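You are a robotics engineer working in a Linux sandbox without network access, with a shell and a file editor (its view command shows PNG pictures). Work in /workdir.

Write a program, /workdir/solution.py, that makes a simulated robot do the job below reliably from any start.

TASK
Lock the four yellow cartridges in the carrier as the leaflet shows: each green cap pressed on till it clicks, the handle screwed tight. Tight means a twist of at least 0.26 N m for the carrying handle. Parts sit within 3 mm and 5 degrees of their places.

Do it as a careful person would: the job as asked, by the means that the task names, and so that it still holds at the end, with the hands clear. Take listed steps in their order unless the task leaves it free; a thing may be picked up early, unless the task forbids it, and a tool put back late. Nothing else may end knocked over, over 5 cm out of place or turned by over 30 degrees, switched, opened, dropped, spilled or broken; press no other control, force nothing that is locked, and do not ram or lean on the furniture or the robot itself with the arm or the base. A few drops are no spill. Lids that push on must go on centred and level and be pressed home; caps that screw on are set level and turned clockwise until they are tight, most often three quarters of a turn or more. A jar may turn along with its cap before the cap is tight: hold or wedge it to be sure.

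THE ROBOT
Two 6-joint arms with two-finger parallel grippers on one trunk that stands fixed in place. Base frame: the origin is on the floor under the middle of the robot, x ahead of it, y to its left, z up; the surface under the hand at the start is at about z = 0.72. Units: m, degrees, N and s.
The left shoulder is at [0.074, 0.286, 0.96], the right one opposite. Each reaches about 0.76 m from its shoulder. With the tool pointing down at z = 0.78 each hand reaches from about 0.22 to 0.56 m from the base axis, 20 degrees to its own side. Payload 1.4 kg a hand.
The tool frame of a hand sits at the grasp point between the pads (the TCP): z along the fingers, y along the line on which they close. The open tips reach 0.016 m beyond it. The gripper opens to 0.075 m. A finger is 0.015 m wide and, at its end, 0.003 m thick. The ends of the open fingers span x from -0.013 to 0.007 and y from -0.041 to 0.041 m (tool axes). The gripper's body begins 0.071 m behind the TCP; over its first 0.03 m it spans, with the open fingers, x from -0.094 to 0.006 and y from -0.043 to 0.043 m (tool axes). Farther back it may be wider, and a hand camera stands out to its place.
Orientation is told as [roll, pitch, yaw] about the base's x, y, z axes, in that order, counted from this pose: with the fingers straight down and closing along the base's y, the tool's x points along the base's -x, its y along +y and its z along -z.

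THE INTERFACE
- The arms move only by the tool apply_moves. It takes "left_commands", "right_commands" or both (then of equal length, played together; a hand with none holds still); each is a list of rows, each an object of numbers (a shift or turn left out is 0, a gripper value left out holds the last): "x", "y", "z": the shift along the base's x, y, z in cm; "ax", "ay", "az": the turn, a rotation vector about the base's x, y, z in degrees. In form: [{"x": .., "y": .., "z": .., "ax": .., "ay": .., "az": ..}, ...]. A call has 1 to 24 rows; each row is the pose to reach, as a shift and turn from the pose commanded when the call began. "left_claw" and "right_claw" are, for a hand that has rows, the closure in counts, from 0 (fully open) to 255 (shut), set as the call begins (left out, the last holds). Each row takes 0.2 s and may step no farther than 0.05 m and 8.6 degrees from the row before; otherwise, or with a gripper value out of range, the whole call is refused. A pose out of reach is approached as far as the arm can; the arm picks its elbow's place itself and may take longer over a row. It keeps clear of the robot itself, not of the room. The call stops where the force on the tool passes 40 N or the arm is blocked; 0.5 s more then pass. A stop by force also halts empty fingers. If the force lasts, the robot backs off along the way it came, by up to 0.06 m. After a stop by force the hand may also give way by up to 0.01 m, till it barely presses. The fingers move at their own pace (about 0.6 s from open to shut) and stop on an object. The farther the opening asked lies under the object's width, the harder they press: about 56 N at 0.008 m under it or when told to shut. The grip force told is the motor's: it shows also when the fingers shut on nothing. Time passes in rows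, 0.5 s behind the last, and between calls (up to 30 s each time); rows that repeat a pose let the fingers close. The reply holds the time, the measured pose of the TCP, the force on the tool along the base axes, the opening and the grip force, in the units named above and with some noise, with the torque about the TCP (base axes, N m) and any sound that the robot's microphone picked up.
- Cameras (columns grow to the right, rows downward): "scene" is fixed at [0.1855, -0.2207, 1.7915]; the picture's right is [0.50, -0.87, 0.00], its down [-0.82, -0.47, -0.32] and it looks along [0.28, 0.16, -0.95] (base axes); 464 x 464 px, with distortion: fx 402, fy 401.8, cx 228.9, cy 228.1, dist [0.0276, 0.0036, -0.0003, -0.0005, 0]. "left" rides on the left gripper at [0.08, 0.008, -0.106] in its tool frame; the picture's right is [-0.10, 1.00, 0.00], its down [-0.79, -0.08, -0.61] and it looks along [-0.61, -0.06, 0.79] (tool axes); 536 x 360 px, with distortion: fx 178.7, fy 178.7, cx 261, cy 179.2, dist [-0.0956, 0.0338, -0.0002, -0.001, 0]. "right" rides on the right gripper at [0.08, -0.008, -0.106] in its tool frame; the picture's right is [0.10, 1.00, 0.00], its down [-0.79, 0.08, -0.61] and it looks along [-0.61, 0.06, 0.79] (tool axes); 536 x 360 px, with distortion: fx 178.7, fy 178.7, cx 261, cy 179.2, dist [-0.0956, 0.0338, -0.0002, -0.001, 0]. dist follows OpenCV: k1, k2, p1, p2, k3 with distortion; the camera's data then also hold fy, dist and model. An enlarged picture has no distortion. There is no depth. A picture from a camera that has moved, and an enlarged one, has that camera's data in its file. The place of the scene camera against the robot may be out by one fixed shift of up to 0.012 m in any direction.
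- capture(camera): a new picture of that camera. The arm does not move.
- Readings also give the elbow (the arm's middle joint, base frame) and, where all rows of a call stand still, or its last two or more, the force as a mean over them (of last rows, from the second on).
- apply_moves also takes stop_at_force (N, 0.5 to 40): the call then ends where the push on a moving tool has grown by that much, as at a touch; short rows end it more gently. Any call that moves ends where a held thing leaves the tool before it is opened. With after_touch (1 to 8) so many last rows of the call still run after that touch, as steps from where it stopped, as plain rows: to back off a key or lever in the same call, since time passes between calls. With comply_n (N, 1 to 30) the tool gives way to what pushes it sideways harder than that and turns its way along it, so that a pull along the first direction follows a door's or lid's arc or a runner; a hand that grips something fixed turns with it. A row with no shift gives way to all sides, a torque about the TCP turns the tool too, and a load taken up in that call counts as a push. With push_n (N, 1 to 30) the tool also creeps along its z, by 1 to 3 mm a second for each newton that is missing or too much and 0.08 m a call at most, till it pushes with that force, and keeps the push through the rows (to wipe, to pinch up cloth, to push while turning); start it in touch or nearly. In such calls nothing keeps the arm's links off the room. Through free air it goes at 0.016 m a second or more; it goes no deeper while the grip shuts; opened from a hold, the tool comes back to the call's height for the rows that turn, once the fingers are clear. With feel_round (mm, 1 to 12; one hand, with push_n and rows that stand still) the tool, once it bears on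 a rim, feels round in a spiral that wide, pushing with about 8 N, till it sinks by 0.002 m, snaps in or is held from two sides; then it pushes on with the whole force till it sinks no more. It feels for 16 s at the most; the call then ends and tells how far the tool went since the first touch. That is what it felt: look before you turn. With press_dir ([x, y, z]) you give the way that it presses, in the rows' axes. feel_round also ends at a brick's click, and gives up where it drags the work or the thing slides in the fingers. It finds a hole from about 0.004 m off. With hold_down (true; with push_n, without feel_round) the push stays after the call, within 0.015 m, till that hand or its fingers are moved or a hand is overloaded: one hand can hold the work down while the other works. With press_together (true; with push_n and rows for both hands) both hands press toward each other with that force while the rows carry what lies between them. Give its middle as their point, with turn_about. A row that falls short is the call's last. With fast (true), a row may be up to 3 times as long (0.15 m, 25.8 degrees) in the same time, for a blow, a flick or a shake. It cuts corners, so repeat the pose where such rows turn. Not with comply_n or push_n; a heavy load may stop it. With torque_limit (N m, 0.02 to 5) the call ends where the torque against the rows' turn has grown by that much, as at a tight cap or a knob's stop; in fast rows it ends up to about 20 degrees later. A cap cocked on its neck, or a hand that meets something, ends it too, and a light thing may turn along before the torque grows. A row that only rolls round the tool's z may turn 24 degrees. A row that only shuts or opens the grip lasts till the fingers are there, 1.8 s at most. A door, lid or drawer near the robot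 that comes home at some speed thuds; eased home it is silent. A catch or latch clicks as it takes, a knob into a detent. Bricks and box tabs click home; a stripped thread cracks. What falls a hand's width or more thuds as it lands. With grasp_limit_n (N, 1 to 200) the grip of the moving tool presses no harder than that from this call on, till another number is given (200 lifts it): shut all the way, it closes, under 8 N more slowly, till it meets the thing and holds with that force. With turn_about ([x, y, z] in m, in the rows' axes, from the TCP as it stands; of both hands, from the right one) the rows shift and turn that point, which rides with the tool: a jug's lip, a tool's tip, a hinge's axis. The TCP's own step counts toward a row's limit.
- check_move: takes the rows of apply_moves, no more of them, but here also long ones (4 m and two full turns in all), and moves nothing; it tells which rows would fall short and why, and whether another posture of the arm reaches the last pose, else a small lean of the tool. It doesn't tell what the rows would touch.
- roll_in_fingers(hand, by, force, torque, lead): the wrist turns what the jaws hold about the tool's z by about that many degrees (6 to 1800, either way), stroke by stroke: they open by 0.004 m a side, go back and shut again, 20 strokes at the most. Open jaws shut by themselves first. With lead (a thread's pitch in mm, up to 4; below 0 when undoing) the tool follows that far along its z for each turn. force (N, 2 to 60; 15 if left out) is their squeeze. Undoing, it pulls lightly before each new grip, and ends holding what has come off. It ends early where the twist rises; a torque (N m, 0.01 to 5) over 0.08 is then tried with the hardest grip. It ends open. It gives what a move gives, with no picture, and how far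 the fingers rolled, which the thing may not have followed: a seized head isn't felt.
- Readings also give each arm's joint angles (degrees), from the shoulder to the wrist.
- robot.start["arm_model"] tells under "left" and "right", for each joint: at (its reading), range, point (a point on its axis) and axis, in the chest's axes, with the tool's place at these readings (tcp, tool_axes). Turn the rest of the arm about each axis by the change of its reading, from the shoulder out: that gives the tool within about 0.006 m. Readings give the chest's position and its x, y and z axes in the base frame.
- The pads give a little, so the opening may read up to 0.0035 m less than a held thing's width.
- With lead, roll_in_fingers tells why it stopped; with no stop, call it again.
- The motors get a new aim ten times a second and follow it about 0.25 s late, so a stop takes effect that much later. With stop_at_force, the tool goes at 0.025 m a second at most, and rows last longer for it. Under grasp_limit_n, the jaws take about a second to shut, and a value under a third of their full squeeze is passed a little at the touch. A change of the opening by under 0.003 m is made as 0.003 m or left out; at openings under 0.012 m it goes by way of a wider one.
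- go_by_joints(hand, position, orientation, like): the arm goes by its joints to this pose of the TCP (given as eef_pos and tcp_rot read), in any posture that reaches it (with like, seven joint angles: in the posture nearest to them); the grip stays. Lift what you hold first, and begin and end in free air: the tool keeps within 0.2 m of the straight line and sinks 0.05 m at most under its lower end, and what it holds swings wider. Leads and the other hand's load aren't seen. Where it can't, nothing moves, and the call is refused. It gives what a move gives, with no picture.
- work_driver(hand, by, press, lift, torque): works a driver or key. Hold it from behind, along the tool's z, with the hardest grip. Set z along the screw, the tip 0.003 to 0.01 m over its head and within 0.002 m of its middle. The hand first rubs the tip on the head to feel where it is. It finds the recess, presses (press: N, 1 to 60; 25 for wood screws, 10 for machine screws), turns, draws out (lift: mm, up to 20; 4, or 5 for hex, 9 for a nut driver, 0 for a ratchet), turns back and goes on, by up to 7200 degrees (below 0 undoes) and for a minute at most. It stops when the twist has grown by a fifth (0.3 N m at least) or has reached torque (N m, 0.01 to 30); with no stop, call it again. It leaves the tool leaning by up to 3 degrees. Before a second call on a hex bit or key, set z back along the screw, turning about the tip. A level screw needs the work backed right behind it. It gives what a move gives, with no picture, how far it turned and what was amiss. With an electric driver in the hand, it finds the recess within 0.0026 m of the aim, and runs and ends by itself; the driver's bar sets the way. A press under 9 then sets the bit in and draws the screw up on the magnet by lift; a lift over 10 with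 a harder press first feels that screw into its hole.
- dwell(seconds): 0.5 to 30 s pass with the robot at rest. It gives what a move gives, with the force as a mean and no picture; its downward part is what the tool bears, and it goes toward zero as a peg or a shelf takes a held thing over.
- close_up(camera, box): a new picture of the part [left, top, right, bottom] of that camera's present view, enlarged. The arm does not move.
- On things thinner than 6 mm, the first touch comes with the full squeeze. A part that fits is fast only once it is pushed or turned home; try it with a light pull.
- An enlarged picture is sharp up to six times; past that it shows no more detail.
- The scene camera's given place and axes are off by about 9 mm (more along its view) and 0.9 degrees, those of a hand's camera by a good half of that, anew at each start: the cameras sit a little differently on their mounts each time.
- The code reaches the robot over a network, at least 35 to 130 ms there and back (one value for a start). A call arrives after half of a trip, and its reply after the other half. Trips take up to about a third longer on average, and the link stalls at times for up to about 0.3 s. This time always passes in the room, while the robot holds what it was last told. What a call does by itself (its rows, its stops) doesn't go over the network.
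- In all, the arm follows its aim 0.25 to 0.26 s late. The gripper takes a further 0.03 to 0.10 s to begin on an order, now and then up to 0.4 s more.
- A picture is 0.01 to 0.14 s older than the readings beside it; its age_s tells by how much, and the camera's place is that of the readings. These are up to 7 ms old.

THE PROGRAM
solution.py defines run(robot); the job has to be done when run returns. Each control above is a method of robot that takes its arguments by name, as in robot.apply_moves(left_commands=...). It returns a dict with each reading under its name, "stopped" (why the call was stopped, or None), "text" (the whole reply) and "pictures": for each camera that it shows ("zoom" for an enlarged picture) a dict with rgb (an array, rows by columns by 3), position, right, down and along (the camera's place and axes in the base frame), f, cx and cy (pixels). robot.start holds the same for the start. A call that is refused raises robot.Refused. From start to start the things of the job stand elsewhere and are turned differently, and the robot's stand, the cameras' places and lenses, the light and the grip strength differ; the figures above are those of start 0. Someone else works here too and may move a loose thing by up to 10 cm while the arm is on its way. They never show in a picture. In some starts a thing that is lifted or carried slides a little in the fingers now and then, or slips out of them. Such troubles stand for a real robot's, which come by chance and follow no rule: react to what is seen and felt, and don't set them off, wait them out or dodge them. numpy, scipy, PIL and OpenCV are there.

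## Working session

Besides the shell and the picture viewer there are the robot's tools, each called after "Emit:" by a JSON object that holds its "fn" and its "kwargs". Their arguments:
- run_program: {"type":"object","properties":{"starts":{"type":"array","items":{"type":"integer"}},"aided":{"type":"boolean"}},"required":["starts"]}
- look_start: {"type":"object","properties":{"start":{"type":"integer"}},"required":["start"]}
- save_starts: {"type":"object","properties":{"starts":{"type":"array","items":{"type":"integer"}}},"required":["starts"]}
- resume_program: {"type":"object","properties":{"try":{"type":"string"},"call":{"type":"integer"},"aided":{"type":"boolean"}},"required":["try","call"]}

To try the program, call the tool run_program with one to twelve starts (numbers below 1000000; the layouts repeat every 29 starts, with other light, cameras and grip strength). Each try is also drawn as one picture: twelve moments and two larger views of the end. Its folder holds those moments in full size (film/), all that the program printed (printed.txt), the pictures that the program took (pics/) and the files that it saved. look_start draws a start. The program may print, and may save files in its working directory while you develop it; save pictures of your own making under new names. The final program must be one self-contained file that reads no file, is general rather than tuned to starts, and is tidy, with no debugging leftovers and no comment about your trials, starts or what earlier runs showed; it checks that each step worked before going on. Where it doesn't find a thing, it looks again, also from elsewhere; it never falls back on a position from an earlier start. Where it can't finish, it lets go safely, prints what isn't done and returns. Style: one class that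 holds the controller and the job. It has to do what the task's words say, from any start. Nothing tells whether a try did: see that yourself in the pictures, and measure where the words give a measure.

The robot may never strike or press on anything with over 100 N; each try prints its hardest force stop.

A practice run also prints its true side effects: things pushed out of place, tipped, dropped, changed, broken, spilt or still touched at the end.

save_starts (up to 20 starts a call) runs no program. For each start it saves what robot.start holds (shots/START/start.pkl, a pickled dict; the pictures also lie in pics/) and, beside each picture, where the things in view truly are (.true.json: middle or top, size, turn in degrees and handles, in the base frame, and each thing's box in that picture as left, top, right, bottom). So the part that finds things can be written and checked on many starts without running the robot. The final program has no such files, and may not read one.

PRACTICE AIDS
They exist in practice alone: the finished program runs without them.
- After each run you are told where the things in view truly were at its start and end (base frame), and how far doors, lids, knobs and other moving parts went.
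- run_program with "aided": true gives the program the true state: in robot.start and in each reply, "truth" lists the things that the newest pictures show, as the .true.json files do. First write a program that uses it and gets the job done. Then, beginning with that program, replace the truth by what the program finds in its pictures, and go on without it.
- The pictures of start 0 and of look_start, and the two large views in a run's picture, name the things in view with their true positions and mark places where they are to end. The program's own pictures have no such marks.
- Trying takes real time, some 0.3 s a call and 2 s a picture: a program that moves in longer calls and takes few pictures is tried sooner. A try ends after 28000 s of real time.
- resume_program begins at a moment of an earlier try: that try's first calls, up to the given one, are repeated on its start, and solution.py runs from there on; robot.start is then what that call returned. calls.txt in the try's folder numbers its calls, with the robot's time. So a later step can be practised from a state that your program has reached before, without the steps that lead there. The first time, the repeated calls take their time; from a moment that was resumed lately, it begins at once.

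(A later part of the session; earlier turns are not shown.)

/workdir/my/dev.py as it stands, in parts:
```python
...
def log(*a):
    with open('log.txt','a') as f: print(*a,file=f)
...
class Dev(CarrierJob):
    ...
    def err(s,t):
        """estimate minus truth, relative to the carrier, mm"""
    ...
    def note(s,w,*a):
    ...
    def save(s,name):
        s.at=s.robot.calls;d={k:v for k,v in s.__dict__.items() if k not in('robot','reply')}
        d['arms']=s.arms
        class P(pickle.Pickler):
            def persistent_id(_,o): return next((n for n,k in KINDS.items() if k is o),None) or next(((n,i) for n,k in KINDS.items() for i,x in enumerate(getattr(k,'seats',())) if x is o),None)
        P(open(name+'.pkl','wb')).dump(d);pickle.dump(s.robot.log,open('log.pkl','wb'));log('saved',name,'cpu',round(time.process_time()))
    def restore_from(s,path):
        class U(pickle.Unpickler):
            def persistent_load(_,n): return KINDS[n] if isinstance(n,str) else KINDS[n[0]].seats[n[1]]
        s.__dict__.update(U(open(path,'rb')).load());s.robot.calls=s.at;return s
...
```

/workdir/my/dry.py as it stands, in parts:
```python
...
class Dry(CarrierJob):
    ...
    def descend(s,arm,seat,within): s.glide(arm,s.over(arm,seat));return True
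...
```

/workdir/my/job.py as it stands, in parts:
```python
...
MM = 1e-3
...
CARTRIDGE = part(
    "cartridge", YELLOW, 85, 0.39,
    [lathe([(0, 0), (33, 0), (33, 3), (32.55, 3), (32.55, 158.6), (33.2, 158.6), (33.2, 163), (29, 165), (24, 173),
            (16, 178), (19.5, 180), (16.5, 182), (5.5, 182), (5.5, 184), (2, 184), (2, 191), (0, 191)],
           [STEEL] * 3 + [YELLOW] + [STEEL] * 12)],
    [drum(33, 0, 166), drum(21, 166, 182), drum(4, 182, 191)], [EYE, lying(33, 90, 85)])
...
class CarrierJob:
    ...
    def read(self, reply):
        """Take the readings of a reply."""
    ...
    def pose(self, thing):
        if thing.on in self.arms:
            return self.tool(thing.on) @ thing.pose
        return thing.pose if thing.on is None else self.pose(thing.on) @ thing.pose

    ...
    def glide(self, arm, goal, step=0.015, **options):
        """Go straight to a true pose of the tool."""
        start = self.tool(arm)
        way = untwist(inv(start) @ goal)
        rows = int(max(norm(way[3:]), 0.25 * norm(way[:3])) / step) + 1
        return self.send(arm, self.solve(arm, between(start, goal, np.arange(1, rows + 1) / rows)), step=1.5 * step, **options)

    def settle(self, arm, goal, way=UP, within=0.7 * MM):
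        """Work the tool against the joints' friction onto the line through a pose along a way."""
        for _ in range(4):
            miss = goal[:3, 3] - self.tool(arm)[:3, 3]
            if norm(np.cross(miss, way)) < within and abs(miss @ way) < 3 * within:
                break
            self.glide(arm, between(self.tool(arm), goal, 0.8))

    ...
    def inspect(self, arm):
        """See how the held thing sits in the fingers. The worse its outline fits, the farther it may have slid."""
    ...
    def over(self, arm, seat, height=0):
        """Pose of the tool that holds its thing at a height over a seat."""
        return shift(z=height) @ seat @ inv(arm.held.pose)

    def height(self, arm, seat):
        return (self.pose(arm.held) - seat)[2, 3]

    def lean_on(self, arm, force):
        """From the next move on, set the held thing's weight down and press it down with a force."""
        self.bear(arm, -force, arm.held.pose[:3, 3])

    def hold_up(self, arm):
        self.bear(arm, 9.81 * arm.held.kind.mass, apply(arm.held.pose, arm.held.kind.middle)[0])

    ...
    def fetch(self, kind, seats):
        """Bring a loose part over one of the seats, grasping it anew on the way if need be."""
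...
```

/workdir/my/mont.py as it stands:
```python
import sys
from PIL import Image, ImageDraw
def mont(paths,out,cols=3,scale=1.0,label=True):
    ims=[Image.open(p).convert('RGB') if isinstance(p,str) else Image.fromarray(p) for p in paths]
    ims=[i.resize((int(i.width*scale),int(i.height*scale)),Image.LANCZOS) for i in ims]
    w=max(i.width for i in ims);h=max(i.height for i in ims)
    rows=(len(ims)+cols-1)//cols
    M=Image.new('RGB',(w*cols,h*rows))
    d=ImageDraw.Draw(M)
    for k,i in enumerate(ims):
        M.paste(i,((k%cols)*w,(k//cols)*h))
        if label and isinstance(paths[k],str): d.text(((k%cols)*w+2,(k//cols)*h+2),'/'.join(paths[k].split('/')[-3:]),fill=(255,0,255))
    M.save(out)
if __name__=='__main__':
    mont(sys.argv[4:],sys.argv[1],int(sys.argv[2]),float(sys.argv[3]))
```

```bash
cd /workdir; cat /tmp/d1.txt; head -120 runs/027_start8/log.txt | cut -c1-190
```

```text
9 car:r0.3/40 car:l0.4/40 car:l0.1/30 car:l1.7/60 yok:r1.0/30 cap:r1.8/15 cap:l1.9/15 cap:r1.9/20 cap:r2.7/35 han:l9.0/110>103 han:l2.6/80 r50 ok 19s routes fail [0, 0, 0] 2s
18 car:l0.5/50 car:r0.5/50 car:l0.1/30 car:l1.7/60 yok:r0.9/25 cap:r1.8/15 cap:l1.8/20 cap:r2.0/25 cap:l2.3/30 han:r2.9/80 r50 ok 18s routes fail [0, 0, 0] 3s
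19 car:l0.5/50 car:r1.2/60 car:l0.1/30 car:l14.1/130>90 car:l3.3/70 yok:r0.9/25 cap:r1.8/15 cap:l1.8/20 cap:r2.0/25 cap:l2.3/30 han:l4.5/90 r50 ok 22s routes fail [0, 0, 0] 3s
2f car:r0.1/20 car:r0.5/50 car:l0.1/30 car:l1.7/60 yok:r0.8/20 cap:r1.6/15 cap:r1.7/15 cap:r1.8/15 cap:r1.9/20 han:l3.8/60 r40 ok 27s routes fail [0, 0, 0] 4s
3f han:r2.9/90>103 car:l0.1/20 car:l0.3/40 car:r0.1/40 car:l8.7/90>90 car:l3.0/70 yok:r0.9/25 cap:l1.7/15 cap:r1.8/15 cap:r2.6/30 cap:r4.3/25 han:l9.7/100>103 han:l2.9/80 r50 ok 34s routes fail [0, 0, 0] 5s
4f car:r0.5/50 car:l0.5/50 car:l10.8/130>90 car:l2.3/70 car:l14.8/130>90 car:l3.2/70 yok:r1.0/35 cap:l1.8/20 cap:r1.8/20 cap:l2.0/25 cap:r2.3/30 han:r4.3/60 l50 ok 31s routes fail [0, 0, 0] 3s
7f car:l0.5/50 car:r0.5/50 car:l0.1/30 car:r1.1/60 yok:r0.9/25 cap:r1.8/15 cap:l1.8/20 cap:r2.0/25 cap:l2.4/30 han:r3.3/80 r50 ok 16s routes fail [0, 0, 0] 3s
13f car:r0.3/40 car:l0.4/40 car:l0.1/30 car:l1.9/60 yok:r1.0/30 cap:r1.8/15 cap:r2.0/20 cap:l2.1/20 cap:r2.3/30 [no handle can be grasped] [no handle can be grasped] [no handle can be grasped] ['1 x handle not fitted', 'handle not tight'] 26s routes fail [0, 0, 0] 2s
14f cap:r2.4/10>0 car:r0.1/20 car:r0.5/40 car:l0.1/30 car:r0.8/40 yok:r0.8/20 cap:r1.6/10 cap:r1.9/10 cap:r2.5/10 cap:r2.7/15 han:l8.5/90>103 han:l2.8/80 r40 ok 33s routes fail [0, 0, 0] 3s
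0f car:l0.5/50 car:r0.5/50 car:l0.1/30 car:l10.6/130>90 car:l3.3/70 yok:r0.9/25 cap:r1.8/15 cap:r1.9/20 cap:r2.3/30 cap:r3.0/40 han:r9.7/130>103 han:l2.7/80 r50 ok 23s routes fail [0, 0, 0] 3s
5f cap:l3.1/35>0 car:r0.7/60 car:l0.7/60 car:l0.1/40 car:r0.9/50 yok:r1.2/45 cap:l1.9/20 cap:r2.0/25 cap:r2.6/35 cap:r3.1/45 han:l3.9/60 l60 ok 23s routes fail [0, 0, 0] 3s
12f car:l0.3/40 car:r0.5/40 car:r0.1/30 car:l0.8/40 yok:r0.9/25 cap:r1.7/15 cap:l1.8/15 cap:r1.9/20 cap:r2.3/30 [no handle can be grasped] [no handle can be grasped] [no handle can be grasped] ['1 x handle not fitted', 'handle not tight'] 20s routes fail [0, 0, 0] 2s
SURVEY []
saved at0026 cpu 9
#26 t44 PLAN cartridge at[283.5 359.9 820.1] left cost 0.1 w65 tilt 20 -> seat[388.5 -27.4 741.7] lean 0
  #30 t59 look cartridge m0.80 err[0.4 1.7 1.2] true[-66.  345.   -0.5] tilt 0.2/0 yaw 122.0
  #36 t64 look cartridge m0.76 err[0.3 1.4 1.3] true[-66.  345.   -0.5] tilt 0.2/0 yaw 122.0
  #38 t67 at grasp miss[ 0.3 -0.5 -0.7]
  #42 t70 look cartridge m0.77 err[1.1 1.5 1.7] true[-66.  345.   36.5] tilt 0.4/0 yaw 122.0 hand[ 46.3   0.3 128.8]
  #46 t78 look cartridge m0.76 err[ 0.1 -0.5  3.4] true[ 48.  -46.   46.5] tilt 4.5/4 yaw 58.0 hand[ 47.5   0.3 128.4]
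   #48 t81 sink at[ 0.3  1.7 22.6] lean[ 3.7 -3.8] F[ 2.1 -3.8  0.3]
   #49 t83 sink at[ 1.1  0.8 17. ] lean[ 3.5 -3.7] F[ 3.  -2.6 -2.7]
   #50 t84 sink at[ 0.2 -0.1 12.8] lean[ 3.4 -3.6] F[-1.9  2.7 -2.3]
   #51 t85 sink at[ 0.8  0.7 12.5] lean[ 3.4 -3.6] F[-3.7  3.8 -2.7]
   #52 t87 sunk at[ 0.9 -0.7 13.5] lean[ 3.2 -3.4] F[ 7.7 -7.1  3.9]
   #53 t89 sink at[-2.1  3.1 12.5] lean[ 3.4 -3.6] F[-3.9  3.4 -3.5]
   #54 t91 sunk at[-1.5  2.9 13.3] lean[ 3.6 -3.8] F[ 2.2 -2.6  2.7]
   #55 t93 sink at[ 2.3 -0.5 12.9] lean[ 3.1 -3.3] F[10.8 -9.6  0.2]
   #56 t94 sunk at[ 2.2 -1.2 13.1] lean[ 3.  -3.3] F[ 1.7 -1.1  2.6]
   #57 t97 sink at[-2.   1.  12.1] lean[ 3.2 -3.4] F[-4.2  2.9 -2.9]
   #58 t98 sunk at[-2.1  0.7 12.2] lean[ 3.6 -3.8] F[-10.1   9.5  -2. ]
   #59 t100 sink at[ 0.2  2.6 12.4] lean[ 3.6 -3.7] F[ 3.3 -3.1  0. ]
   #60 t102 sunk at[ 0.6  2.9 12.5] lean[ 3.4 -3.9] F[ 1.7 -0.6  2.9]
   #61 t104 sink at[-3.   4.3 11.8] lean[ 3.6 -3.9] F[-3.5  2.9 -3.1]
   #62 t106 sunk at[-2.7  4.3 12.1] lean[ 4.  -4.2] F[-8.5  7.7 -2.4]
  #66 t109 look cartridge m0.73 err[-0.6 -0.2  2.8] true[ 46.  -46.   43.5] tilt 6.0/6 yaw 58.0 hand[ 47.4   0.2 128.3]
   #68 t112 sink at[ 1.  -0.3 26.1] lean[ 3.4 -3.5] F[ 1.3 -1.1 -2.2]
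   #69 t114 sink at[ 0.9 -1.1 21.7] lean[ 3.4 -3.4] F[ 7.4 -7.9 -1.4]
   #70 t115 sink at[ 1.3 -0.5 16.6] lean[ 3.3 -3.3] F[ 3.5 -3.1 -2.4]
   #71 t116 sink at[ 0.9 -0.7 13.1] lean[ 3.2 -3.3] F[ 4.8 -4.5 -2. ]
   #72 t117 sink at[ 0.9 -0.3 12.7] lean[ 3.1 -3.2] F[ 2.7 -3.4 -1.3]
   #73 t119 sunk at[ 1.4 -0.2 12.8] lean[ 3.2 -3.4] F[-8.   6.9 -1.7]
   #74 t121 sink at[-2.1  2.  12.8] lean[ 3.5 -3.5] F[ 0.3  0.5 -1.5]
   #75 t123 sunk at[-1.1  2.5 12.9] lean[ 3.5 -3.6] F[-2.1  1.3  1. ]
   #76 t125 sink at[ 2.4 -1.3 12.7] lean[ 3.1 -3.1] F[ 3.6 -2.3 -0.9]
   #77 t127 sunk at[ 2.3 -2.2 13.3] lean[ 2.9 -3.2] F[ 6.6 -5.9  2.6]
   #78 t129 sink at[-1.6  0.6 12.2] lean[ 3.2 -3.3] F[-2.6  1.4 -3.2]
   #79 t131 sunk at[-1.2  0.5 12.7] lean[ 3.3 -3.5] F[-3.1  3.3  0.2]
   #80 t133 sink at[ 0.6  2.2 12.2] lean[ 3.3 -3.4] F[ 2.5 -1.8 -1.2]
   #81 t134 sunk at[ 1.1  1.6 13.1] lean[ 3.2 -3.5] F[10.8 -8.3  3.1]
   #82 t136 sink at[-2.9  3.5 11.7] lean[ 3.6 -3.6] F[-3.4  3.  -4.2]
   #83 t138 sunk at[-1.5  3.4 13. ] lean[ 3.8 -3.6] F[ 8.4 -8.7  4.1]
  #87 t142 look cartridge m0.74 err[0.6 0.1 2.4] true[ 45.  -46.   45.5] tilt 5.1/5 yaw 58.0 hand[ 47.5   0.2 128.2]
   #92 t147 sink at[ 0.1  0.  28.2] lean[ 3.4 -3.3] F[ 2.8 -4.3 -2. ]
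   #93 t148 sink at[ 0.8 -0.4 24.9] lean[ 3.3 -3.2] F[ 1.3 -1.8 -1.6]
   #94 t150 sink at[ 0.3 -0.1 23.4] lean[ 3.4 -3.1] F[ 3.3 -4.2 -0.5]
   #95 t151 sunk at[-0.2 -0.4 13.5] lean[ 4.1 -3.5] F[ 0.3 -1.5 -1.5]
   #96 t153 sink at[-0.5 -0.6 12.6] lean[ 3.7 -3.1] F[ 1.7 -2.   0.6]
   #97 t155 sunk at[-0.  -1.2 13. ] lean[ 3.6 -3. ] F[ 1.9 -1.5  2.3]
   #98 t157 sink at[-3.6  2.1 12.2] lean[ 4.  -3.4] F[-4.   3.7 -3.9]
   #99 t158 sunk at[-3.   1.1 13.2] lean[ 4.1 -3.4] F[ 8.  -7.7  3.7]
   #100 t161 sink at[ 0.6 -1.8 12.3] lean[ 3.5 -2.9] F[ 3.6 -2.8 -0.7]
   #101 t162 sunk at[ 0.6 -2.  12. ] lean[ 3.5 -3.1] F[-7.1  7.  -0.3]
   #102 t165 sink at[-3.5 -0.1 11.9] lean[ 3.7 -3.1] F[-2.9  2.3 -2.4]
   #103 t166 sunk at[-3.1 -0.4 12.5] lean[ 3.9 -3.3] F[-1.8  1.1  1.2]
   #104 t168 sink at[-1.2  2.2 11.8] lean[ 4.  -3.2] F[-2.7  2.8 -2.8]
   #105 t170 sunk at[-1.5  1.6 12.1] lean[ 4.  -3.2] F[-2.9  1.6  1.6]
   #106 t172 sink at[-4.6  2.7 11.6] lean[ 4.  -3.4] F[-3.8  3.9 -2.4]
   #107 t174 sunk at[-3.5  2.8 12.6] lean[ 4.2 -3.4] F[ 3.1 -3.7  3.9]
  #111 t177 look cartridge m0.77 err[-0.  -0.9  2.8] true[ 48.  -45.   47.5] tilt 5.2/5 yaw 57.0 hand[ 47.1   0.2 128.2]
   #114 t181 sink at[ 2.2  0.4 26.7] lean[ 3.  -3.4] F[ 4.  -4.  -0.1]
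   #115 t182 sink at[ 1.9 -0.2 26.7] lean[ 2.7 -3.2] F[ 4.3 -3.4  0.8]
   #116 t184 sunk at[ 2.7  0.5 27. ] lean[ 2.6 -3.5] F[-4.4  4.5 -0.1]
   #117 t186 sink at[-0.3  2.9 27. ] lean[ 2.8 -3.6] F[-5.8  5.  -3.7]
   #118 t188 sunk at[ 0.6  2.9 28. ] lean[ 3.  -3.7] F[ 8.9 -6.4  4.5]
   #119 t190 sink at[ 4.6  0.5 27.3] lean[ 2.4 -3.1] F[ 7.  -8.6 -1.2]
   #120 t192 sunk at[ 2.3  0.3 25.9] lean[ 2.4 -3.7] F[-8.9  9.7 -1.8]
   #121 t194 sink at[-0.5  2.1 26.4] lean[ 2.5 -3.5] F[ 6.7 -8.5  0.4]
   #122 t196 sunk at[-0.4  2.1 26.5] lean[ 2.8 -3.8] F[-3.9  2.1  0.4]
   #123 t198 sink at[ 1.1  3.5 25.7] lean[ 2.8 -3.7] F[ 1.1 -0.4 -0.8]
   #124 t200 sunk at[-0.3  4.3 14.2] lean[ 3.6 -4.1] F[ 7.7 -6.7 -1.4]
   #125 t202 sink at[-1.2  4.1 12.4] lean[ 3.2 -3.9] F[ 2.6 -2.   0.1]
   #126 t203 sunk at[-0.9  3.9 12.7] lean[ 3.3 -4. ] F[-3.9  4.   0.7]
   #127 t205 sink at[-4.2  5.3 12.4] lean[ 3.5 -4.1] F[-1.6  1.2 -1.4]
   #128 t207 sunk at[-3.8  5.3 12.5] lean[ 3.4 -4. ] F[-2.5  2.3  1.6]
  #132 t211 look cartridge m0.74 err[0.3 0.1 2.6] true[ 44.  -46.   43.5] tilt 5.2/5 yaw 58.0 hand[ 46.9   0.2 128.3]
#132 t211 SETBACK the cartridge doesn't go into its seat
  #135 t213 look cartridge m0.77 err[0.3 0.  2.6] true[ 44.  -46.   89.5] tilt 3.9/4 yaw 58.0 hand[ 47.2   0.2 128.3]
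  #138 t219 look cartridge m0.68 err[-0.1  0.3  2.1] true[-26.  388.   29.5] tilt 1.4/1 yaw 123.0 hand[ 45.9   0.2 128.4]
   #140 t223 sink at[0.7 0.1 3.3] lean[-0.1  0.1] F[-1.4 -1.7 -1.3]
   #141 t224 sink at[0.7 0.4 1.2] lean[-0.1  0. ] F[ 0.3 -0.4  2.3]
   #142 t225 sink at[0.8 0.3 1.3] lean[-0.1  0. ] F[ 0.  -0.2  2.3]
   #143 t227 sunk at[1.2 1.2 1.7] lean[-0.1  0.1] F[-2.4 -2.7  4. ]
  #148 t231 look cartridge m0.68 err[1.  0.3 1.9] true[-28.  386.   -0.5] tilt 0.2/0 yaw 123.0
#148 t231 PLAN cartridge at[320.7 400.2 821. ] left cost 0.1 w65 tilt 20 -> seat[387.8 -26.6 742.2] lean 0
  #151 t235 look cartridge m0.70 err[0.8 0.2 1.9] true[-28.  386.   -0.5] tilt 0.2/0 yaw 123.0
  #155 t238 look cartridge m0.70 err[0.2 0.2 2.2] true[-28.  386.   -0.5] tilt 0.1/0 yaw 123.0
  #156 t240 at grasp miss[-0.2 -0.6  0.1]
  #160 t243 look cartridge m0.73 err[ 0.1 -0.1  1.3] true[-27.  387.   36.5] tilt 0.3/0 yaw 123.0 hand[ 46.8   0.2 129.9]
  #163 t249 look cartridge m0.75 err[ 0.4 -0.2  2.3] true[ 46.  -43.   53.5] tilt 4.8/5 yaw 58.0 hand[ 47.7   0.4 129.7]
   #165 t253 sink at[ 0.3 -0.2 18.3] lean[ 3.4 -3.3] F[ 7.7 -6.7 -1.8]
   #166 t254 sink at[ 0.4 -0.7 13.3] lean[ 3.1 -3.1] F[ 9.5 -8.8  1.5]
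   #167 t256 sink at[ 0.1 -0.5 12.3] lean[ 3.1 -3.1] F[ 2.  -0.1  1.1]
   #168 t257 sunk at[ 0.4 -1.  12.8] lean[ 3.1 -3.2] F[-0.2  0.5  4. ]
   #169 t259 sink at[-2.   3.  11.7] lean[ 3.5 -3.3] F[-11.1   9.9  -3. ]
   #170 t261 sunk at[-2.6  1.6 12.5] lean[ 3.5 -3.5] F[1.3 1.1 4. ]
   #171 t263 sink at[ 1.  -2.2 11.9] lean[ 3. -3.] F[ 3.3 -2.4  2.3]
   #172 t265 sunk at[ 1.2 -2.2 12. ] lean[ 3.  -3.1] F[-0.1  2.2  2.1]
   #173 t267 sink at[-2.4  0.4 11.1] lean[ 3.2 -3.3] F[-4.9  3.9 -1.3]
   #174 t269 sunk at[-2.  -0.1 11.7] lean[ 3.3 -3.4] F[-3.1  2.3  3.2]
   #175 t271 sink at[-0.3  2.6 11.4] lean[ 3.4 -3.5] F[ 3.8 -2.1  1.7]
   #176 t272 sunk at[-0.2  1.5 11.5] lean[ 3.3 -3.5] F[ 1.7 -1.   4.1]
   #177 t275 sink at[-3.3  2.3 11.5] lean[ 3.4 -3.7] F[ 9.6 -6.6  2.5]
   #178 t276 sunk at[-2.9  2.9 10.9] lean[ 3.5 -3.8] F[-3.1  3.2  3. ]
  #182 t280 look cartridge m0.70 err[-0.2 -0.1  2.4] true[ 44.  -45.   36.5] tilt 5.8/6 yaw 58.0 hand[ 48.    0.4 129.6]
   #185 t284 sink at[ 1.  -0.7 25.1] lean[ 3.2 -3.2] F[ 3.3 -2.6 -2.4]
   #186 t285 sink at[ 2.  -0.  20.9] lean[ 3.  -3.2] F[ 7.6 -6.9 -0.8]
   #187 t287 sink at[ 1.  -0.6 16.6] lean[ 3.1 -3.3] F[-6.9  5.1 -4.6]
   #188 t288 sink at[ 1.6 -0.1 13.4] lean[ 3.  -3.2] F[ 0.6 -2.2 -1.8]
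   #189 t289 sink at[ 1.5 -0.4 13.1] lean[ 3.  -3.2] F[ 2.4 -2.4 -1. ]
   #190 t291 sunk at[ 0.6 -1.6 13.2] lean[ 3.2 -3.4] F[-7.9  8.8 -0.5]
   #191 t293 sink at[-1.8  2.5 12.6] lean[ 3.3 -3.5] F[-4.5  5.  -3.5]
   #192 t295 sunk at[-1.4  2.2 12.8] lean[ 3.6 -3.7] F[-3.8  3.3  0.1]
   #193 t297 sink at[ 3.  -0.9 12.9] lean[ 3.1 -3.2] F[ 9.8 -9.2  0.5]
   #194 t298 sunk at[ 2.4 -1.2 12.6] lean[ 3.  -3.1] F[-9.1  7.9 -2.4]
   #195 t301 sink at[-1.9  0.7 12. ] lean[ 3.3 -3.2] F[-4.5  3.6 -4.4]
   #196 t302 sunk at[-1.2  0.1 12.5] lean[ 3.6 -3.4] F[-2.6  1.5  1. ]
   #197 t304 sink at[ 0.6  2.  11.9] lean[ 3.5 -3.4] F[ 4.2 -3.7 -0.4]
   #198 t306 sunk at[ 0.8  2.  12.8] lean[ 3.5 -3.4] F[ 3.5 -3.2  1.9]
   #199 t308 sink at[-2.7  3.4 11.9] lean[ 3.6 -3.5] F[-3.   3.1 -3.1]
   #200 t310 sunk at[-2.6  3.3 12.7] lean[ 3.7 -3.7] F[-2.4  2.6 -0.4]
  #204 t314 look cartridge m0.73 err[0.6 0.1 2.9] true[ 43.  -46.   45.5] tilt 5.1/5 yaw 58.0 hand[ 48.4   0.5 129.6]
```

View /workdir/runs/027_start8/film.png

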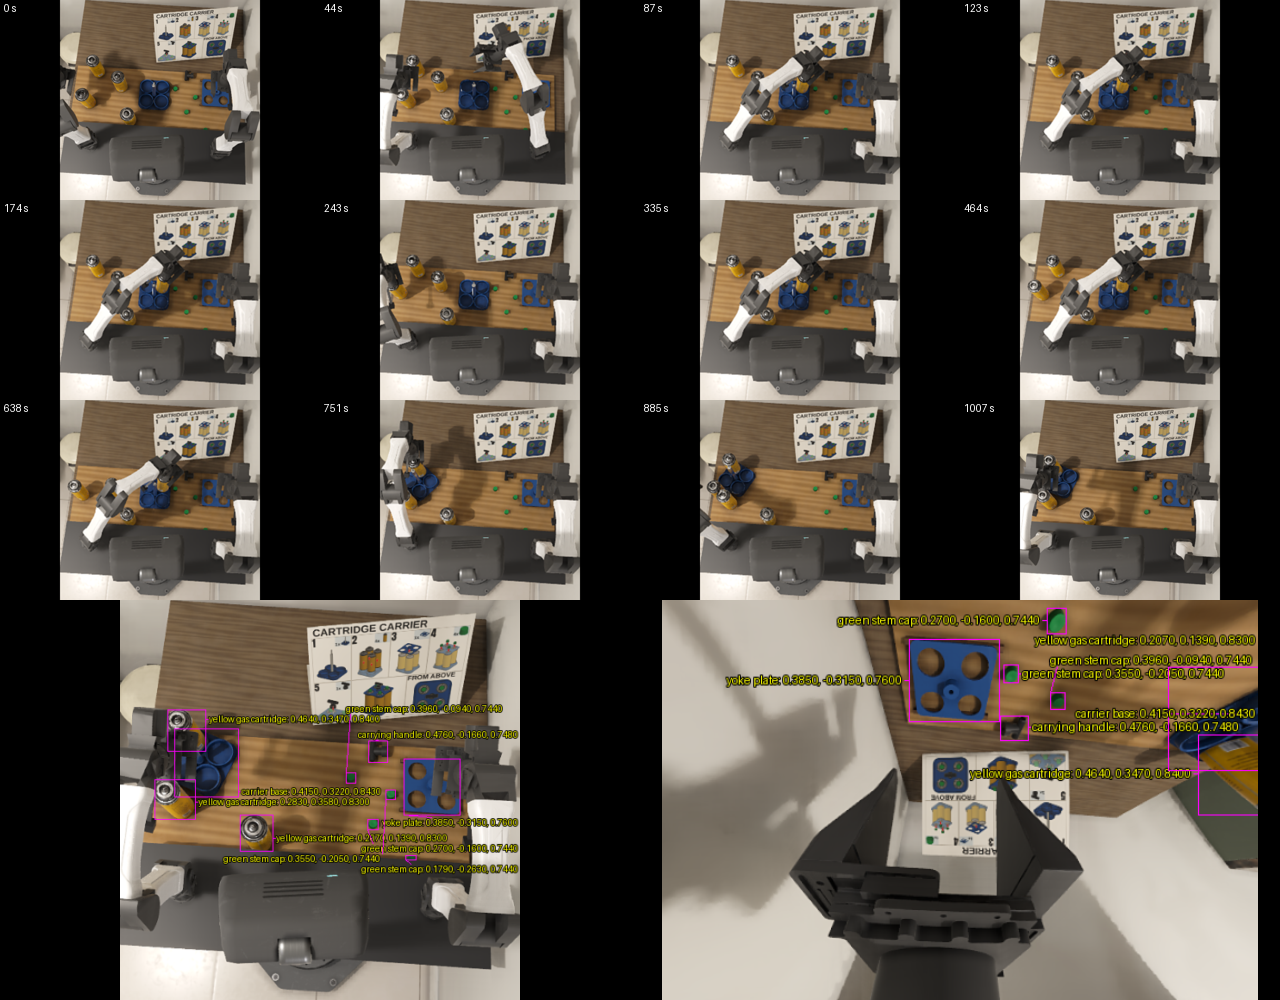

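```bash
cd /workdir; grep -nE "PLAN|SETBACK|GONE|SEARCH|!!|look" runs/027_start8/log.txt | cut -c1-170 | sed -n 24,75p
```

```text
158:  #254 t388 look cartridge m0.75 err[-0.3  0.4  1.9] true[ 46.  -47.   89.5] tilt 4.9/5 yaw 58.0 hand[ 47.9   0.5 129.5]
159:  #257 t394 look cartridge m0.65 err[-1.1  0.2  1.9] true[-26.  387.   29.5] tilt 0.9/1 yaw 128.0 hand[ 47.2   0.5 129.7]
163:  #266 t406 look cartridge m0.62 err[-0.5  0.4  1.5] true[-25.  385.   -0.5] tilt 1.0/0 yaw 128.0
164:#266 t406 PLAN cartridge at[383.  195.1 820.3] left cost 0.1 w65 tilt 20 -> seat[386.8 -26.3 742.3] lean 0
165:  #269 t411 look cartridge m0.82 err[ 0.1 -0.6  1.1] true[ 36.  181.   -0.5] tilt 0.1/0 yaw 152.0
166:  #274 t415 look cartridge m0.78 err[ 0.1 -0.3  1.1] true[ 36.  181.   -0.5] tilt 0.0/0 yaw 152.0
168:  #279 t420 look cartridge m0.74 err[0.2 0.5 0.8] true[ 35.  180.   35.5] tilt 0.3/0 yaw 152.0 hand[ 46.9  -0.2 131.2]
169:  #282 t424 look cartridge m0.83 err[-0.4 -0.4  2.1] true[ 46.  -46.   54.5] tilt 4.3/4 yaw 127.0 hand[ 47.9   0.1 130.8]
186:  #306 t460 look cartridge m0.73 err[-0.3 -1.4  1.2] true[ 44.  -44.   45.5] tilt 5.0/4 yaw 127.0 hand[ 47.    0.2 131.2]
204:  #328 t495 look cartridge m0.80 err[ 0.  -0.   1.3] true[ 44.  -44.   45.5] tilt 4.7/4 yaw 127.0 hand[ 45.4   0.1 131.5]
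221:  #353 t530 look cartridge m0.66 err[ 1.3 -2.3  3. ] true[ 44.  -41.   31.5] tilt 5.9/5 yaw 127.0 hand[ 45.    0.  131.2]
235:  #375 t562 look cartridge m0.80 err[-1.5 -0.1  1.7] true[ 52.  -49.   46.5] tilt 3.6/3 yaw 127.0 hand[ 43.    0.1 132. ]
236:#375 t562 SETBACK the cartridge doesn't go into its seat
237:  #378 t564 look cartridge m0.60 err[ 0.3 -2.   3.1] true[ 51.  -48.   92.5] tilt 2.4/2 yaw 127.0 hand[ 43.    0.2 132.1]
238:  #380 t564 look cartridge m0.84 err[-0.8 -1.7  1.5] true[ 52.  -48.   92.5] tilt 2.3/2 yaw 127.0 hand[ 43.3   0.3 133.7]
239:  #383 t568 look cartridge m0.73 err[-1.   0.   0.5] true[-13.  209.   31.5] tilt 0.6/1 yaw 156.0 hand[ 43.1   0.2 133. ]
244:  #393 t580 look cartridge m0.87 err[-1.5 -0.   2.1] true[-10.  212.   -0.5] tilt 0.8/0 yaw 157.0
245:#393 t580 PLAN cartridge at[459.4 329.2 820.1] left cost 0.1 w65 tilt 20 -> seat[393.2 -31.9 742.5] lean 0
246:  #396 t585 look cartridge m0.88 err[-0.3 -0.3  0.8] true[106.  321.   -0.5] tilt 0.3/0 yaw 179.0
247:  #403 t590 look cartridge m0.87 err[0.4 0.3 0.8] true[106.  321.   -0.5] tilt 0.3/0 yaw 179.0 BAD cartridge 0.12/8
249:  #410 t597 look cartridge m0.85 err[-0.4 -0.3  1.2] true[107.  322.   33.5] tilt 0.6/1 yaw 179.0 hand[ 47.5  -0.3 129. ]
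250:  #413 t601 look cartridge m0.83 err[-0.8 -1.2  1.7] true[ 45.  -43.   51.5] tilt 4.9/5 yaw 125.0 hand[ 48.9  -0.1 128.7]
268:  #437 t640 look cartridge m0.76 err[-1.1 -0.5 -1.3] true[ 43.  -42.   11.5] tilt 3.5/2 yaw 125.0
269:#437 t640 SETBACK the cartridge doesn't sit right
270:  #438 t640 look
271:#438 t640 PLAN cartridge at[394.2 -33.7 830.3] left cost 0.1 w65 tilt 20 -> seat[393.2 -31.9 742.5] lean 0
272:  #441 t645 look cartridge m0.73 err[-1.2 -0.2 -0.8] true[ 43.  -42.   11.5] tilt 3.4/2 yaw 125.0
273:  #444 t647 look cartridge m0.74 err[-1.1 -0.2 -0.7] true[ 43.  -42.   11.5] tilt 3.5/2 yaw 125.0
275:  #451 t654 look cartridge m0.68 err[ 1.8 -2.5 24.6] true[ 42.  -42.   10.5] tilt 2.7/2 yaw 125.0 hand[ 44.1   0.6 129.3] BAD carrier 0.04/47
276:  #454 t656 look cartridge m0.44 err[ 4.3 -6.8 43. ] true[ 42.  -42.   10.5] tilt 3.7/3 yaw 125.0 hand[ 43.6   0.8 129.4] BAD carrier 0.05/36
277:  #456 t656 look cartridge m0.49 err[ 5.2 -7.1 43.1] true[ 42.  -42.   10.5] tilt 3.1/3 yaw 125.0 hand[ 41.9   1.4 129.8] BAD carrier 0.00/37
284:  #470 t675 look cartridge m0.44 err[-2.5  1.9 32.9] true[ 38.  -36.    9.5] tilt 1.3/1 yaw 126.0 hand[ 41.9   1.2 129.4] BAD carrier 0.01/55
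293:  #487 t698 look cartridge m0.17 err[-3.7  0.3 35.5] true[ 38.  -35.   10.5] tilt 1.5/2 yaw 125.0 hand[ 41.9   1.2 129.4] BAD carrier 0.02/55
294:  #489 t698 look cartridge m0.30 err[-3.6  0.  34.6] true[ 38.  -35.   10.5] tilt 1.5/2 yaw 125.0 hand[ 41.9   1.2 130.4] BAD carrier 0.02/57
295:  #491 t698 look cartridge m0.57 err[-4.4 -1.4 38.2] true[ 38.  -35.   10.5] tilt 3.2/2 yaw 125.0 hand[ 33.1  -0.8 129.2] BAD carrier 0.01/54
303:  #507 t722 look cartridge m0.12 err[-9.4 12.3 36.4] true[ 39.  -39.   10.5] tilt 2.6/0 yaw 125.0 hand[ 33.1  -0.8 129.2] BAD carrier 0.23/64
304:  #509 t722 look cartridge m0.21 err[-9.6 12.1 36. ] true[ 39.  -39.   10.5] tilt 2.6/0 yaw 125.0 hand[ 33.3  -0.9 129.5] BAD carrier 0.23/64
305:  #511 t722 look cartridge m0.44 err[-6.7 11.  32.7] true[ 39.  -39.   10.5] tilt 0.6/0 yaw 125.0 hand[ 27.9   1.1 134. ] BAD carrier 0.12/61
312:  #525 t743 look cartridge m0.41 err[ 0.7 -4.1 40.2] true[ 37.  -36.   10.5] tilt 2.0/2 yaw 124.0 hand[ 27.9   1.1 134.1] BAD carrier 0.02/64
313:  #527 t743 look cartridge m0.50 err[ 2.3 -6.8 41.1] true[ 37.  -36.   10.5] tilt 2.6/3 yaw 124.0 hand[ 17.    0.1 135. ] BAD carrier 0.01/55
314:#527 t743 SETBACK the cartridge doesn't go into its seat
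315:   !! #528 {'left hand out of reach, approached as far as the arm can': 'row 5 (row 5: joint 4 at its end (1 is at the shoulder); short by 0.008 m and 0.0 degrees)'}
316:  #530 t747 look cartridge m0.44 err[ 0.9 -4.8 71.8] true[ 37.  -37.   10.5] tilt 2.8/3 yaw 124.0 hand[ 17.4   0.  134.5] BAD carrier 0.01/47 BAD cap 0.30/10
317:#532 t751 GONE cartridge 0.00/30 err[ 66.2 124.5   9.6] true[-79.   88.   -8.5] tilt 0.8/0 yaw 128.0
318:  #533 t751 look cartridge m0.51 err[171.9 223.8  27.4] true[-79.   88.   -7.5] tilt 1.3/0 yaw 128.0 hand[ 16.6  -0.  134.4] BAD carrier 0.00/13
321:#540 t760 GONE cartridge 0.00/29 err[ 42.8 302.7   0.8] true[-77.   89.   -0.5] tilt 0.9/0 yaw 128.0
322:  #541 t760 look cartridge m0.32 err[165.5 221.3   2.2] true[-77.   89.   -0.5] tilt 2.8/0 yaw 128.0 BAD carrier 0.00/30
323:#544 t768 SEARCH lost ['cartridge', 'cartridge', 'cartridge']
324:#546 t774 GONE cap 0.00/20 err[-50.6 201.9   0.4] true[-134. -480.    0.] tilt 0.1/0 yaw 38.0
325:#546 t774 SEARCH lost ['cap']
326:#548 t784 GONE cartridge 0.00/30 err[439.1 175.5 -88.8] true[51.   5.  11.5] tilt 90.0/3 yaw 174.0
327:#548 t784 SEARCH lost []
```

```bash
cd /workdir; ls runs | tail -8; cat runs/026_start7/log.txt runs/026_start7/printed.txt 2>/dev/null | cut -c1-150 | head -70
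```

```text
021_start7
022_start7
023_start7
024_start7
025_start7
025_start8
026_start7
027_start8
#28 t62 PLAN cartridge at[307.   45.4 820.4] right cost 0.5 w65 tilt 20 -> seat[488.4 -79.6 742.2] lean 0
  #32 t71 look cartridge m0.83 err[-0.1  0.2  1.1] true[-142.    84.    -0.5] tilt 0.1/0 yaw -16.0
  #38 t76 look cartridge m0.80 err[-0.   0.3  1. ] true[-142.    84.    -0.5] tilt 0.1/0 yaw -16.0
  #39 t77 at grasp miss[-0.9 -0.5  2. ]
  #43 t81 look cartridge m0.76 err[ 0.6  1.5 -0.5] true[-141.    86.    34.5] tilt 0.9/0 yaw -16.0
  #46 t88 look cartridge m0.71 err[ 0.5 -0.8  0.5] true[ 40.  -42.   50.5] tilt 1.1/1 yaw -86.0
saved hover cpu 4
  #49 t90 look cartridge m0.84 err[ 0.6 -0.2  1.6] true[ 40.  -41.   42.5] tilt 0.3/0 yaw -87.0
   #55 t96 sink at[ 1.1  0.9 26.4] lean[ 3.2 -3.7] F[11.5  5.3 -0.3]
   #56 t98 sink at[ 2.5  1.4 25.8] lean[ 3.1 -3.7] F[ 5.5  3.8 -1.1]
   #57 t100 sunk at[ 1.5 -2.3 16.8] lean[ 3.5 -3.1] F[ 0.8  0.3 -2.3]
   #58 t101 sink at[ 1.1 -1.  13.1] lean[ 3.3 -3.5] F[ 6.3  3.9 -3.1]
   #59 t102 sink at[ 0.6 -1.4  8.6] lean[ 3.3 -3.5] F[ 4.8  2.3 -2.5]
   #60 t104 sunk at[ 0.8 -1.6  5.2] lean[ 3.6 -3.2] F[-3.4 -1.2 -1.4]
   #61 t108 sink at[-0.  -0.6  2. ] lean[ 0.3 -0.3] F[-3.3 -1.7 -2.7]
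   #62 t110 sunk at[-0.6 -0.2  3.1] lean[ 0.1 -0. ] F[ 4.   2.1 -0.9]
  #65 t113 look cartridge m0.80 err[0.4 0.1 0.9] true[ 40.  -40.   45.5] tilt 0.5/1 yaw -86.0
   #71 t120 sink at[-0.1  0.5 25.4] lean[ 3.6 -3.6] F[ 2.4  1.7 -1.7]
   #72 t121 sink at[-0.6 -0.4 20.6] lean[ 3.6 -3.5] F[ 5.3  3.1 -0.9]
   #73 t122 sink at[-0.7 -0.3 16.5] lean[ 3.7 -3.4] F[ 3.1 -0.5 -2.3]
   #74 t123 sink at[-1.3 -0.5 11.4] lean[ 3.6 -3.5] F[ 8.2  4.4 -1.6]
   #75 t124 sink at[-0.5 -0.5  7.4] lean[ 3.5 -3.4] F[ 4.8  2.1 -1. ]
   #76 t126 sunk at[-0.  -1.   5.2] lean[ 3.4 -3.1] F[3.5 1.5 2.3]
   #77 t129 sink at[-1.6  0.5  2.9] lean[ 0.3 -0.2] F[13.6  8.1 -0.6]
   #78 t131 sunk at[-2.2  0.4  2.4] lean[ 0.2 -0.1] F[-0.8 -2.7  1.3]
  #81 t134 look cartridge m0.86 err[0.3 0.  1.8] true[ 38.  -41.   38.5] tilt 0.3/0 yaw -86.0
   #86 t140 sink at[-1.   0.1 23. ] lean[ 3.8 -3.5] F[ 2.8  2.  -2.1]
   #87 t141 sink at[-0.4 -0.3 22.7] lean[ 3.7 -3.5] F[7.4 3.9 2.3]
   #88 t143 sunk at[-0.3  0.8 23.5] lean[ 3.5 -3.5] F[9.5 5.7 6. ]
   #89 t146 sink at[-0.7  0.8 19. ] lean[ 3.6 -3.5] F[-8.2 -3.8 -4.1]
   #90 t147 sink at[-0.4  0.4 13.5] lean[ 3.5 -3.4] F[ 2.3  1.  -2.5]
   #91 t148 sink at[-0.7  1.6  8. ] lean[ 3.5 -3.4] F[ 0.7  1.1 -2.7]
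   #92 t150 sunk at[0.  1.  5.1] lean[ 3.5 -3.3] F[0.8 1.8 3.1]
   #93 t153 sink at[0.9 1.2 2.1] lean[0.  0.1] F[9.5 5.4 3.8]
   #94 t155 sunk at[1.8 0.3 2.4] lean[-0.2  0. ] F[0.5 0.5 3.6]
  #97 t158 look cartridge m0.86 err[ 0.3 -0.1  1.5] true[ 39.  -39.   39.5] tilt 0.3/0 yaw -86.0
   #100 t163 sink at[-1.6 -1.  22.9] lean[ 3.8 -3.3] F[5.  2.7 0. ]
   #101 t164 sink at[-1.9 -0.4 22.9] lean[ 3.4 -3.6] F[ 1.6  0.5 -1. ]
   #102 t166 sunk at[-1.6 -0.5 22.8] lean[ 3.6 -3.5] F[-4.8 -2.7  1.4]
   #103 t168 sink at[-2.  -1.4 16.8] lean[ 3.7 -3.5] F[-5.3 -2.7 -3.1]
   #104 t169 sink at[-1.5 -0.2 11.1] lean[ 3.7 -3.6] F[ 1.2  0.2 -1. ]
   #105 t170 sink at[-2.3 -0.1  5.6] lean[ 3.8 -3.5] F[ 0.8  0.6 -1.8]
   #106 t172 sunk at[-1.9 -0.3  5.4] lean[ 3.8 -3.5] F[-4.9 -2.2  2.8]
   #107 t176 sink at[-1.7 -0.2  2.8] lean[ 0.2 -0.1] F[12.5  6.5 -0.6]
   #108 t177 sunk at[-0.7 -0.9  2.3] lean[0.2 0. ] F[-1.4 -1.8  2.4]
  #111 t180 look cartridge m0.85 err[-0.1  0.5  2.3] true[ 39.  -41.   35.5] tilt 0.7/0 yaw -86.0
   #114 t185 sink at[ 0.   0.6 20.8] lean[ 3.5 -3.8] F[ 5.4  4.  -2.2]
   #115 t186 sink at[-0.6  0.3  9.4] lean[ 3.5 -3.7] F[-6.8 -3.6 -4.4]
   #116 t188 sink at[-0.2  0.1  5.1] lean[ 3.4 -3.8] F[7.6 4.3 3.3]
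   #117 t189 sunk at[0.5 0.7 5.2] lean[ 3.3 -3.8] F[1.6 1.4 3.9]
   #118 t193 sink at[-2.2  1.7  2. ] lean[ 0.2 -0.4] F[-3.3 -1.3 -2.6]
   #119 t195 sunk at[-0.3  1.1  2.6] lean[-0.  -0.1] F[0.  0.3 4.2]
  #122 t198 look cartridge m0.84 err[-0.4  0.5  1.9] true[ 40.  -41.   39.5] tilt 0.2/0 yaw -86.0
   #126 t203 sink at[-0.8 -1.  24.9] lean[ 3.9 -3.3] F[ 5.2  3.4 -0.5]
   #127 t205 sink at[-1.7  0.1 15.2] lean[ 4.2 -3.4] F[10.7  5.3 -1.2]
   #128 t206 sink at[-1.8 -0.4  7. ] lean[ 4.4 -3.4] F[-0.3 -0.3 -3.1]
   #129 t208 sunk at[-1.4  0.7  6.2] lean[ 4.2 -3.5] F[3.1 2.8 4.1]
   #130 t212 sink at[-2.8  1.3  2.6] lean[ 0.7 -0.3] F[3.1 2.3 0.8]
   #131 t214 sunk at[-1.7  1.   2.6] lean[ 0.6 -0.2] F[0.9 1.  3.8]
  #134 t217 look cartridge m0.83 err[-0.5  0.8  2.7] true[ 40.  -42.   32.5] tilt 0.9/1 yaw -86.0
   #136 t221 sink at[-0.2 -0.6 26.5] lean[ 3.8 -3.3] F[ 0.2  0.6 -1.7]
   #137 t222 sink at[ 0.4 -0.5 22.9] lean[ 3.7 -3.3] F[4.7 3.6 0.8]
   #138 t223 sink at[ 0.2 -0.3 22.7] lean[ 3.7 -3.4] F[5.2 2.8 1.7]
   #139 t225 sunk at[ 0.4 -0.1 23. ] lean[ 3.7 -3.4] F[-4.4 -2.3  1.6]
   #140 t227 sink at[-0.7 -1.  14.8] lean[ 3.8 -3.1] F[ 3.7  1.8 -1.3]
   #141 t228 sink at[-1.4 -0.4  5.7] lean[ 3.9 -3.1] F[-3.8 -0.9 -4.6]
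   #142 t230 sunk at[-0.2 -0.3  6.4] lean[ 3.6 -3.3] F[6.6 4.1 5.4]
   #143 t234 sink at[ 0.3 -0.3  2.9] lean[ 0.4 -0.1] F[ 1.8  0.3 -1.8]
   #144 t236 sunk at[0.9 0.2 3.3] lean[-0.   0.1] F[4.3 0.7 3.1]
  #147 t239 look cartridge m0.87 err[-0.4  0.3  1.7] true[ 40.  -41.   35.5] tilt 0.8/0 yaw -86.0
```

```bash
cd /workdir; cat > solution.py <<'E'
import sys; sys.path.insert(0,'/workdir/my')
from dev import *
def run(robot):
    J=Dev(robot).restore_from('/workdir/runs/027_start8/at0026.pkl');J.read(robot.start) if 'left_eef_pos' in robot.start else None
    seats=CARTRIDGE.seats[:2]
    arm,seat,spin=J.fetch(CARTRIDGE,seats);J.keep=(seat,spin);J.save('hover')
    def tr(tag):
        J.robot.capture(camera=arm.name);b=[o for o in J.robot.truth if 'base' in o['name']][0]
        log(f'   {tag}',J.err(arm.held),'carrier',b['centre'],b['yaw'],b['tilt'],'F',J.reply[arm.name+'_ft_force'])
    for k in range(2):
        spot=J.carrier.pose@seat@spin
        J.glide(arm,J.over(arm,spot,0.034),0.004);J.inspect(arm);spot=J.carrier.pose@seat@spin
        J.settle(arm,J.over(arm,spot,0.030))
        J.descend(arm,spot,0.004);tr('stall')
        for f in (4,7,10,14,18,24,30):
            J.lean_on(arm,f);J.glide(arm,J.over(arm,spot,J.height(arm,spot)),0.004,touching=True);J.note('press',arm,spot);tr(f'f{f}')
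            if J.height(arm,spot)<0.003: break
        J.hold_up(arm)
        for h in (0,5,10,15,20,30,40):
            J.glide(arm,J.over(arm,spot,max(h*MM,J.height(arm,spot))),0.004,touching=True);J.note('sink',arm,spot);tr(f'up{h}')
        J.inspect(arm)
E
```

```text
(no output)
```

Emit:
{"fn": "resume_program", "kwargs": {"try": "027_start8", "call": 26, "aided": true}}

```text
start 8: the program ran to its end; ended at 135 s after 96 calls; force stops 0; side effects: ca can is still touched; picture: runs/028_start8/film.png
truly, at the start (base frame, m): yellow gas cartridge middle [0.39, 0.202, 0.83], turned 152.0 degrees; yellow gas cartridge middle [0.467, 0.336, 0.83], turned 179.0 degrees; yellow gas cartridge middle [0.207, 0.139, 0.83], turned 110.0 degrees; yellow gas cartridge middle [0.289, 0.365, 0.83], turned 122.0 degrees; yoke plate middle [0.385, -0.315, 0.76], turned -90.0 degrees; carrying handle middle [0.476, -0.166, 0.748], turned 178.0 degrees; green stem cap middle [0.27, -0.16, 0.744], turned 38.0 degrees; green stem cap middle [0.355, -0.205, 0.744], turned 145.0 degrees; green stem cap middle [0.396, -0.094, 0.744], turned -126.0 degrees; green stem cap middle [0.179, -0.263, 0.744], turned -92.0 degrees; carrier base middle [0.355, 0.02, 0.843], turned -90.0 degrees; cartridge board middle [0.335, 0.02, 0.733], turned -90.0 degrees; carrier leaflet middle [0.68, -0.171, 0.853], turned -81.0 degrees
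truly, at the end (base frame, m): yellow gas cartridge middle [0.39, 0.202, 0.83], turned 152.0 degrees; yellow gas cartridge middle [0.467, 0.336, 0.83], turned 179.0 degrees; yellow gas cartridge middle [0.207, 0.139, 0.83], turned 111.0 degrees; yellow gas cartridge middle [0.397, -0.021, 0.864], turned 58.0 degrees; yoke plate middle [0.385, -0.315, 0.76], turned -90.0 degrees; carrying handle middle [0.476, -0.166, 0.748], turned 178.0 degrees; green stem cap middle [0.27, -0.16, 0.744], turned 38.0 degrees; green stem cap middle [0.355, -0.205, 0.744], turned 145.0 degrees; green stem cap middle [0.396, -0.094, 0.744], turned -126.0 degrees; green stem cap middle [0.179, -0.263, 0.744], turned -92.0 degrees; carrier base middle [0.352, 0.025, 0.861], turned -90.0 degrees; cartridge board middle [0.335, 0.02, 0.733], turned -90.0 degrees; carrier leaflet middle [0.68, -0.171, 0.853], turned -81.0 degrees
```

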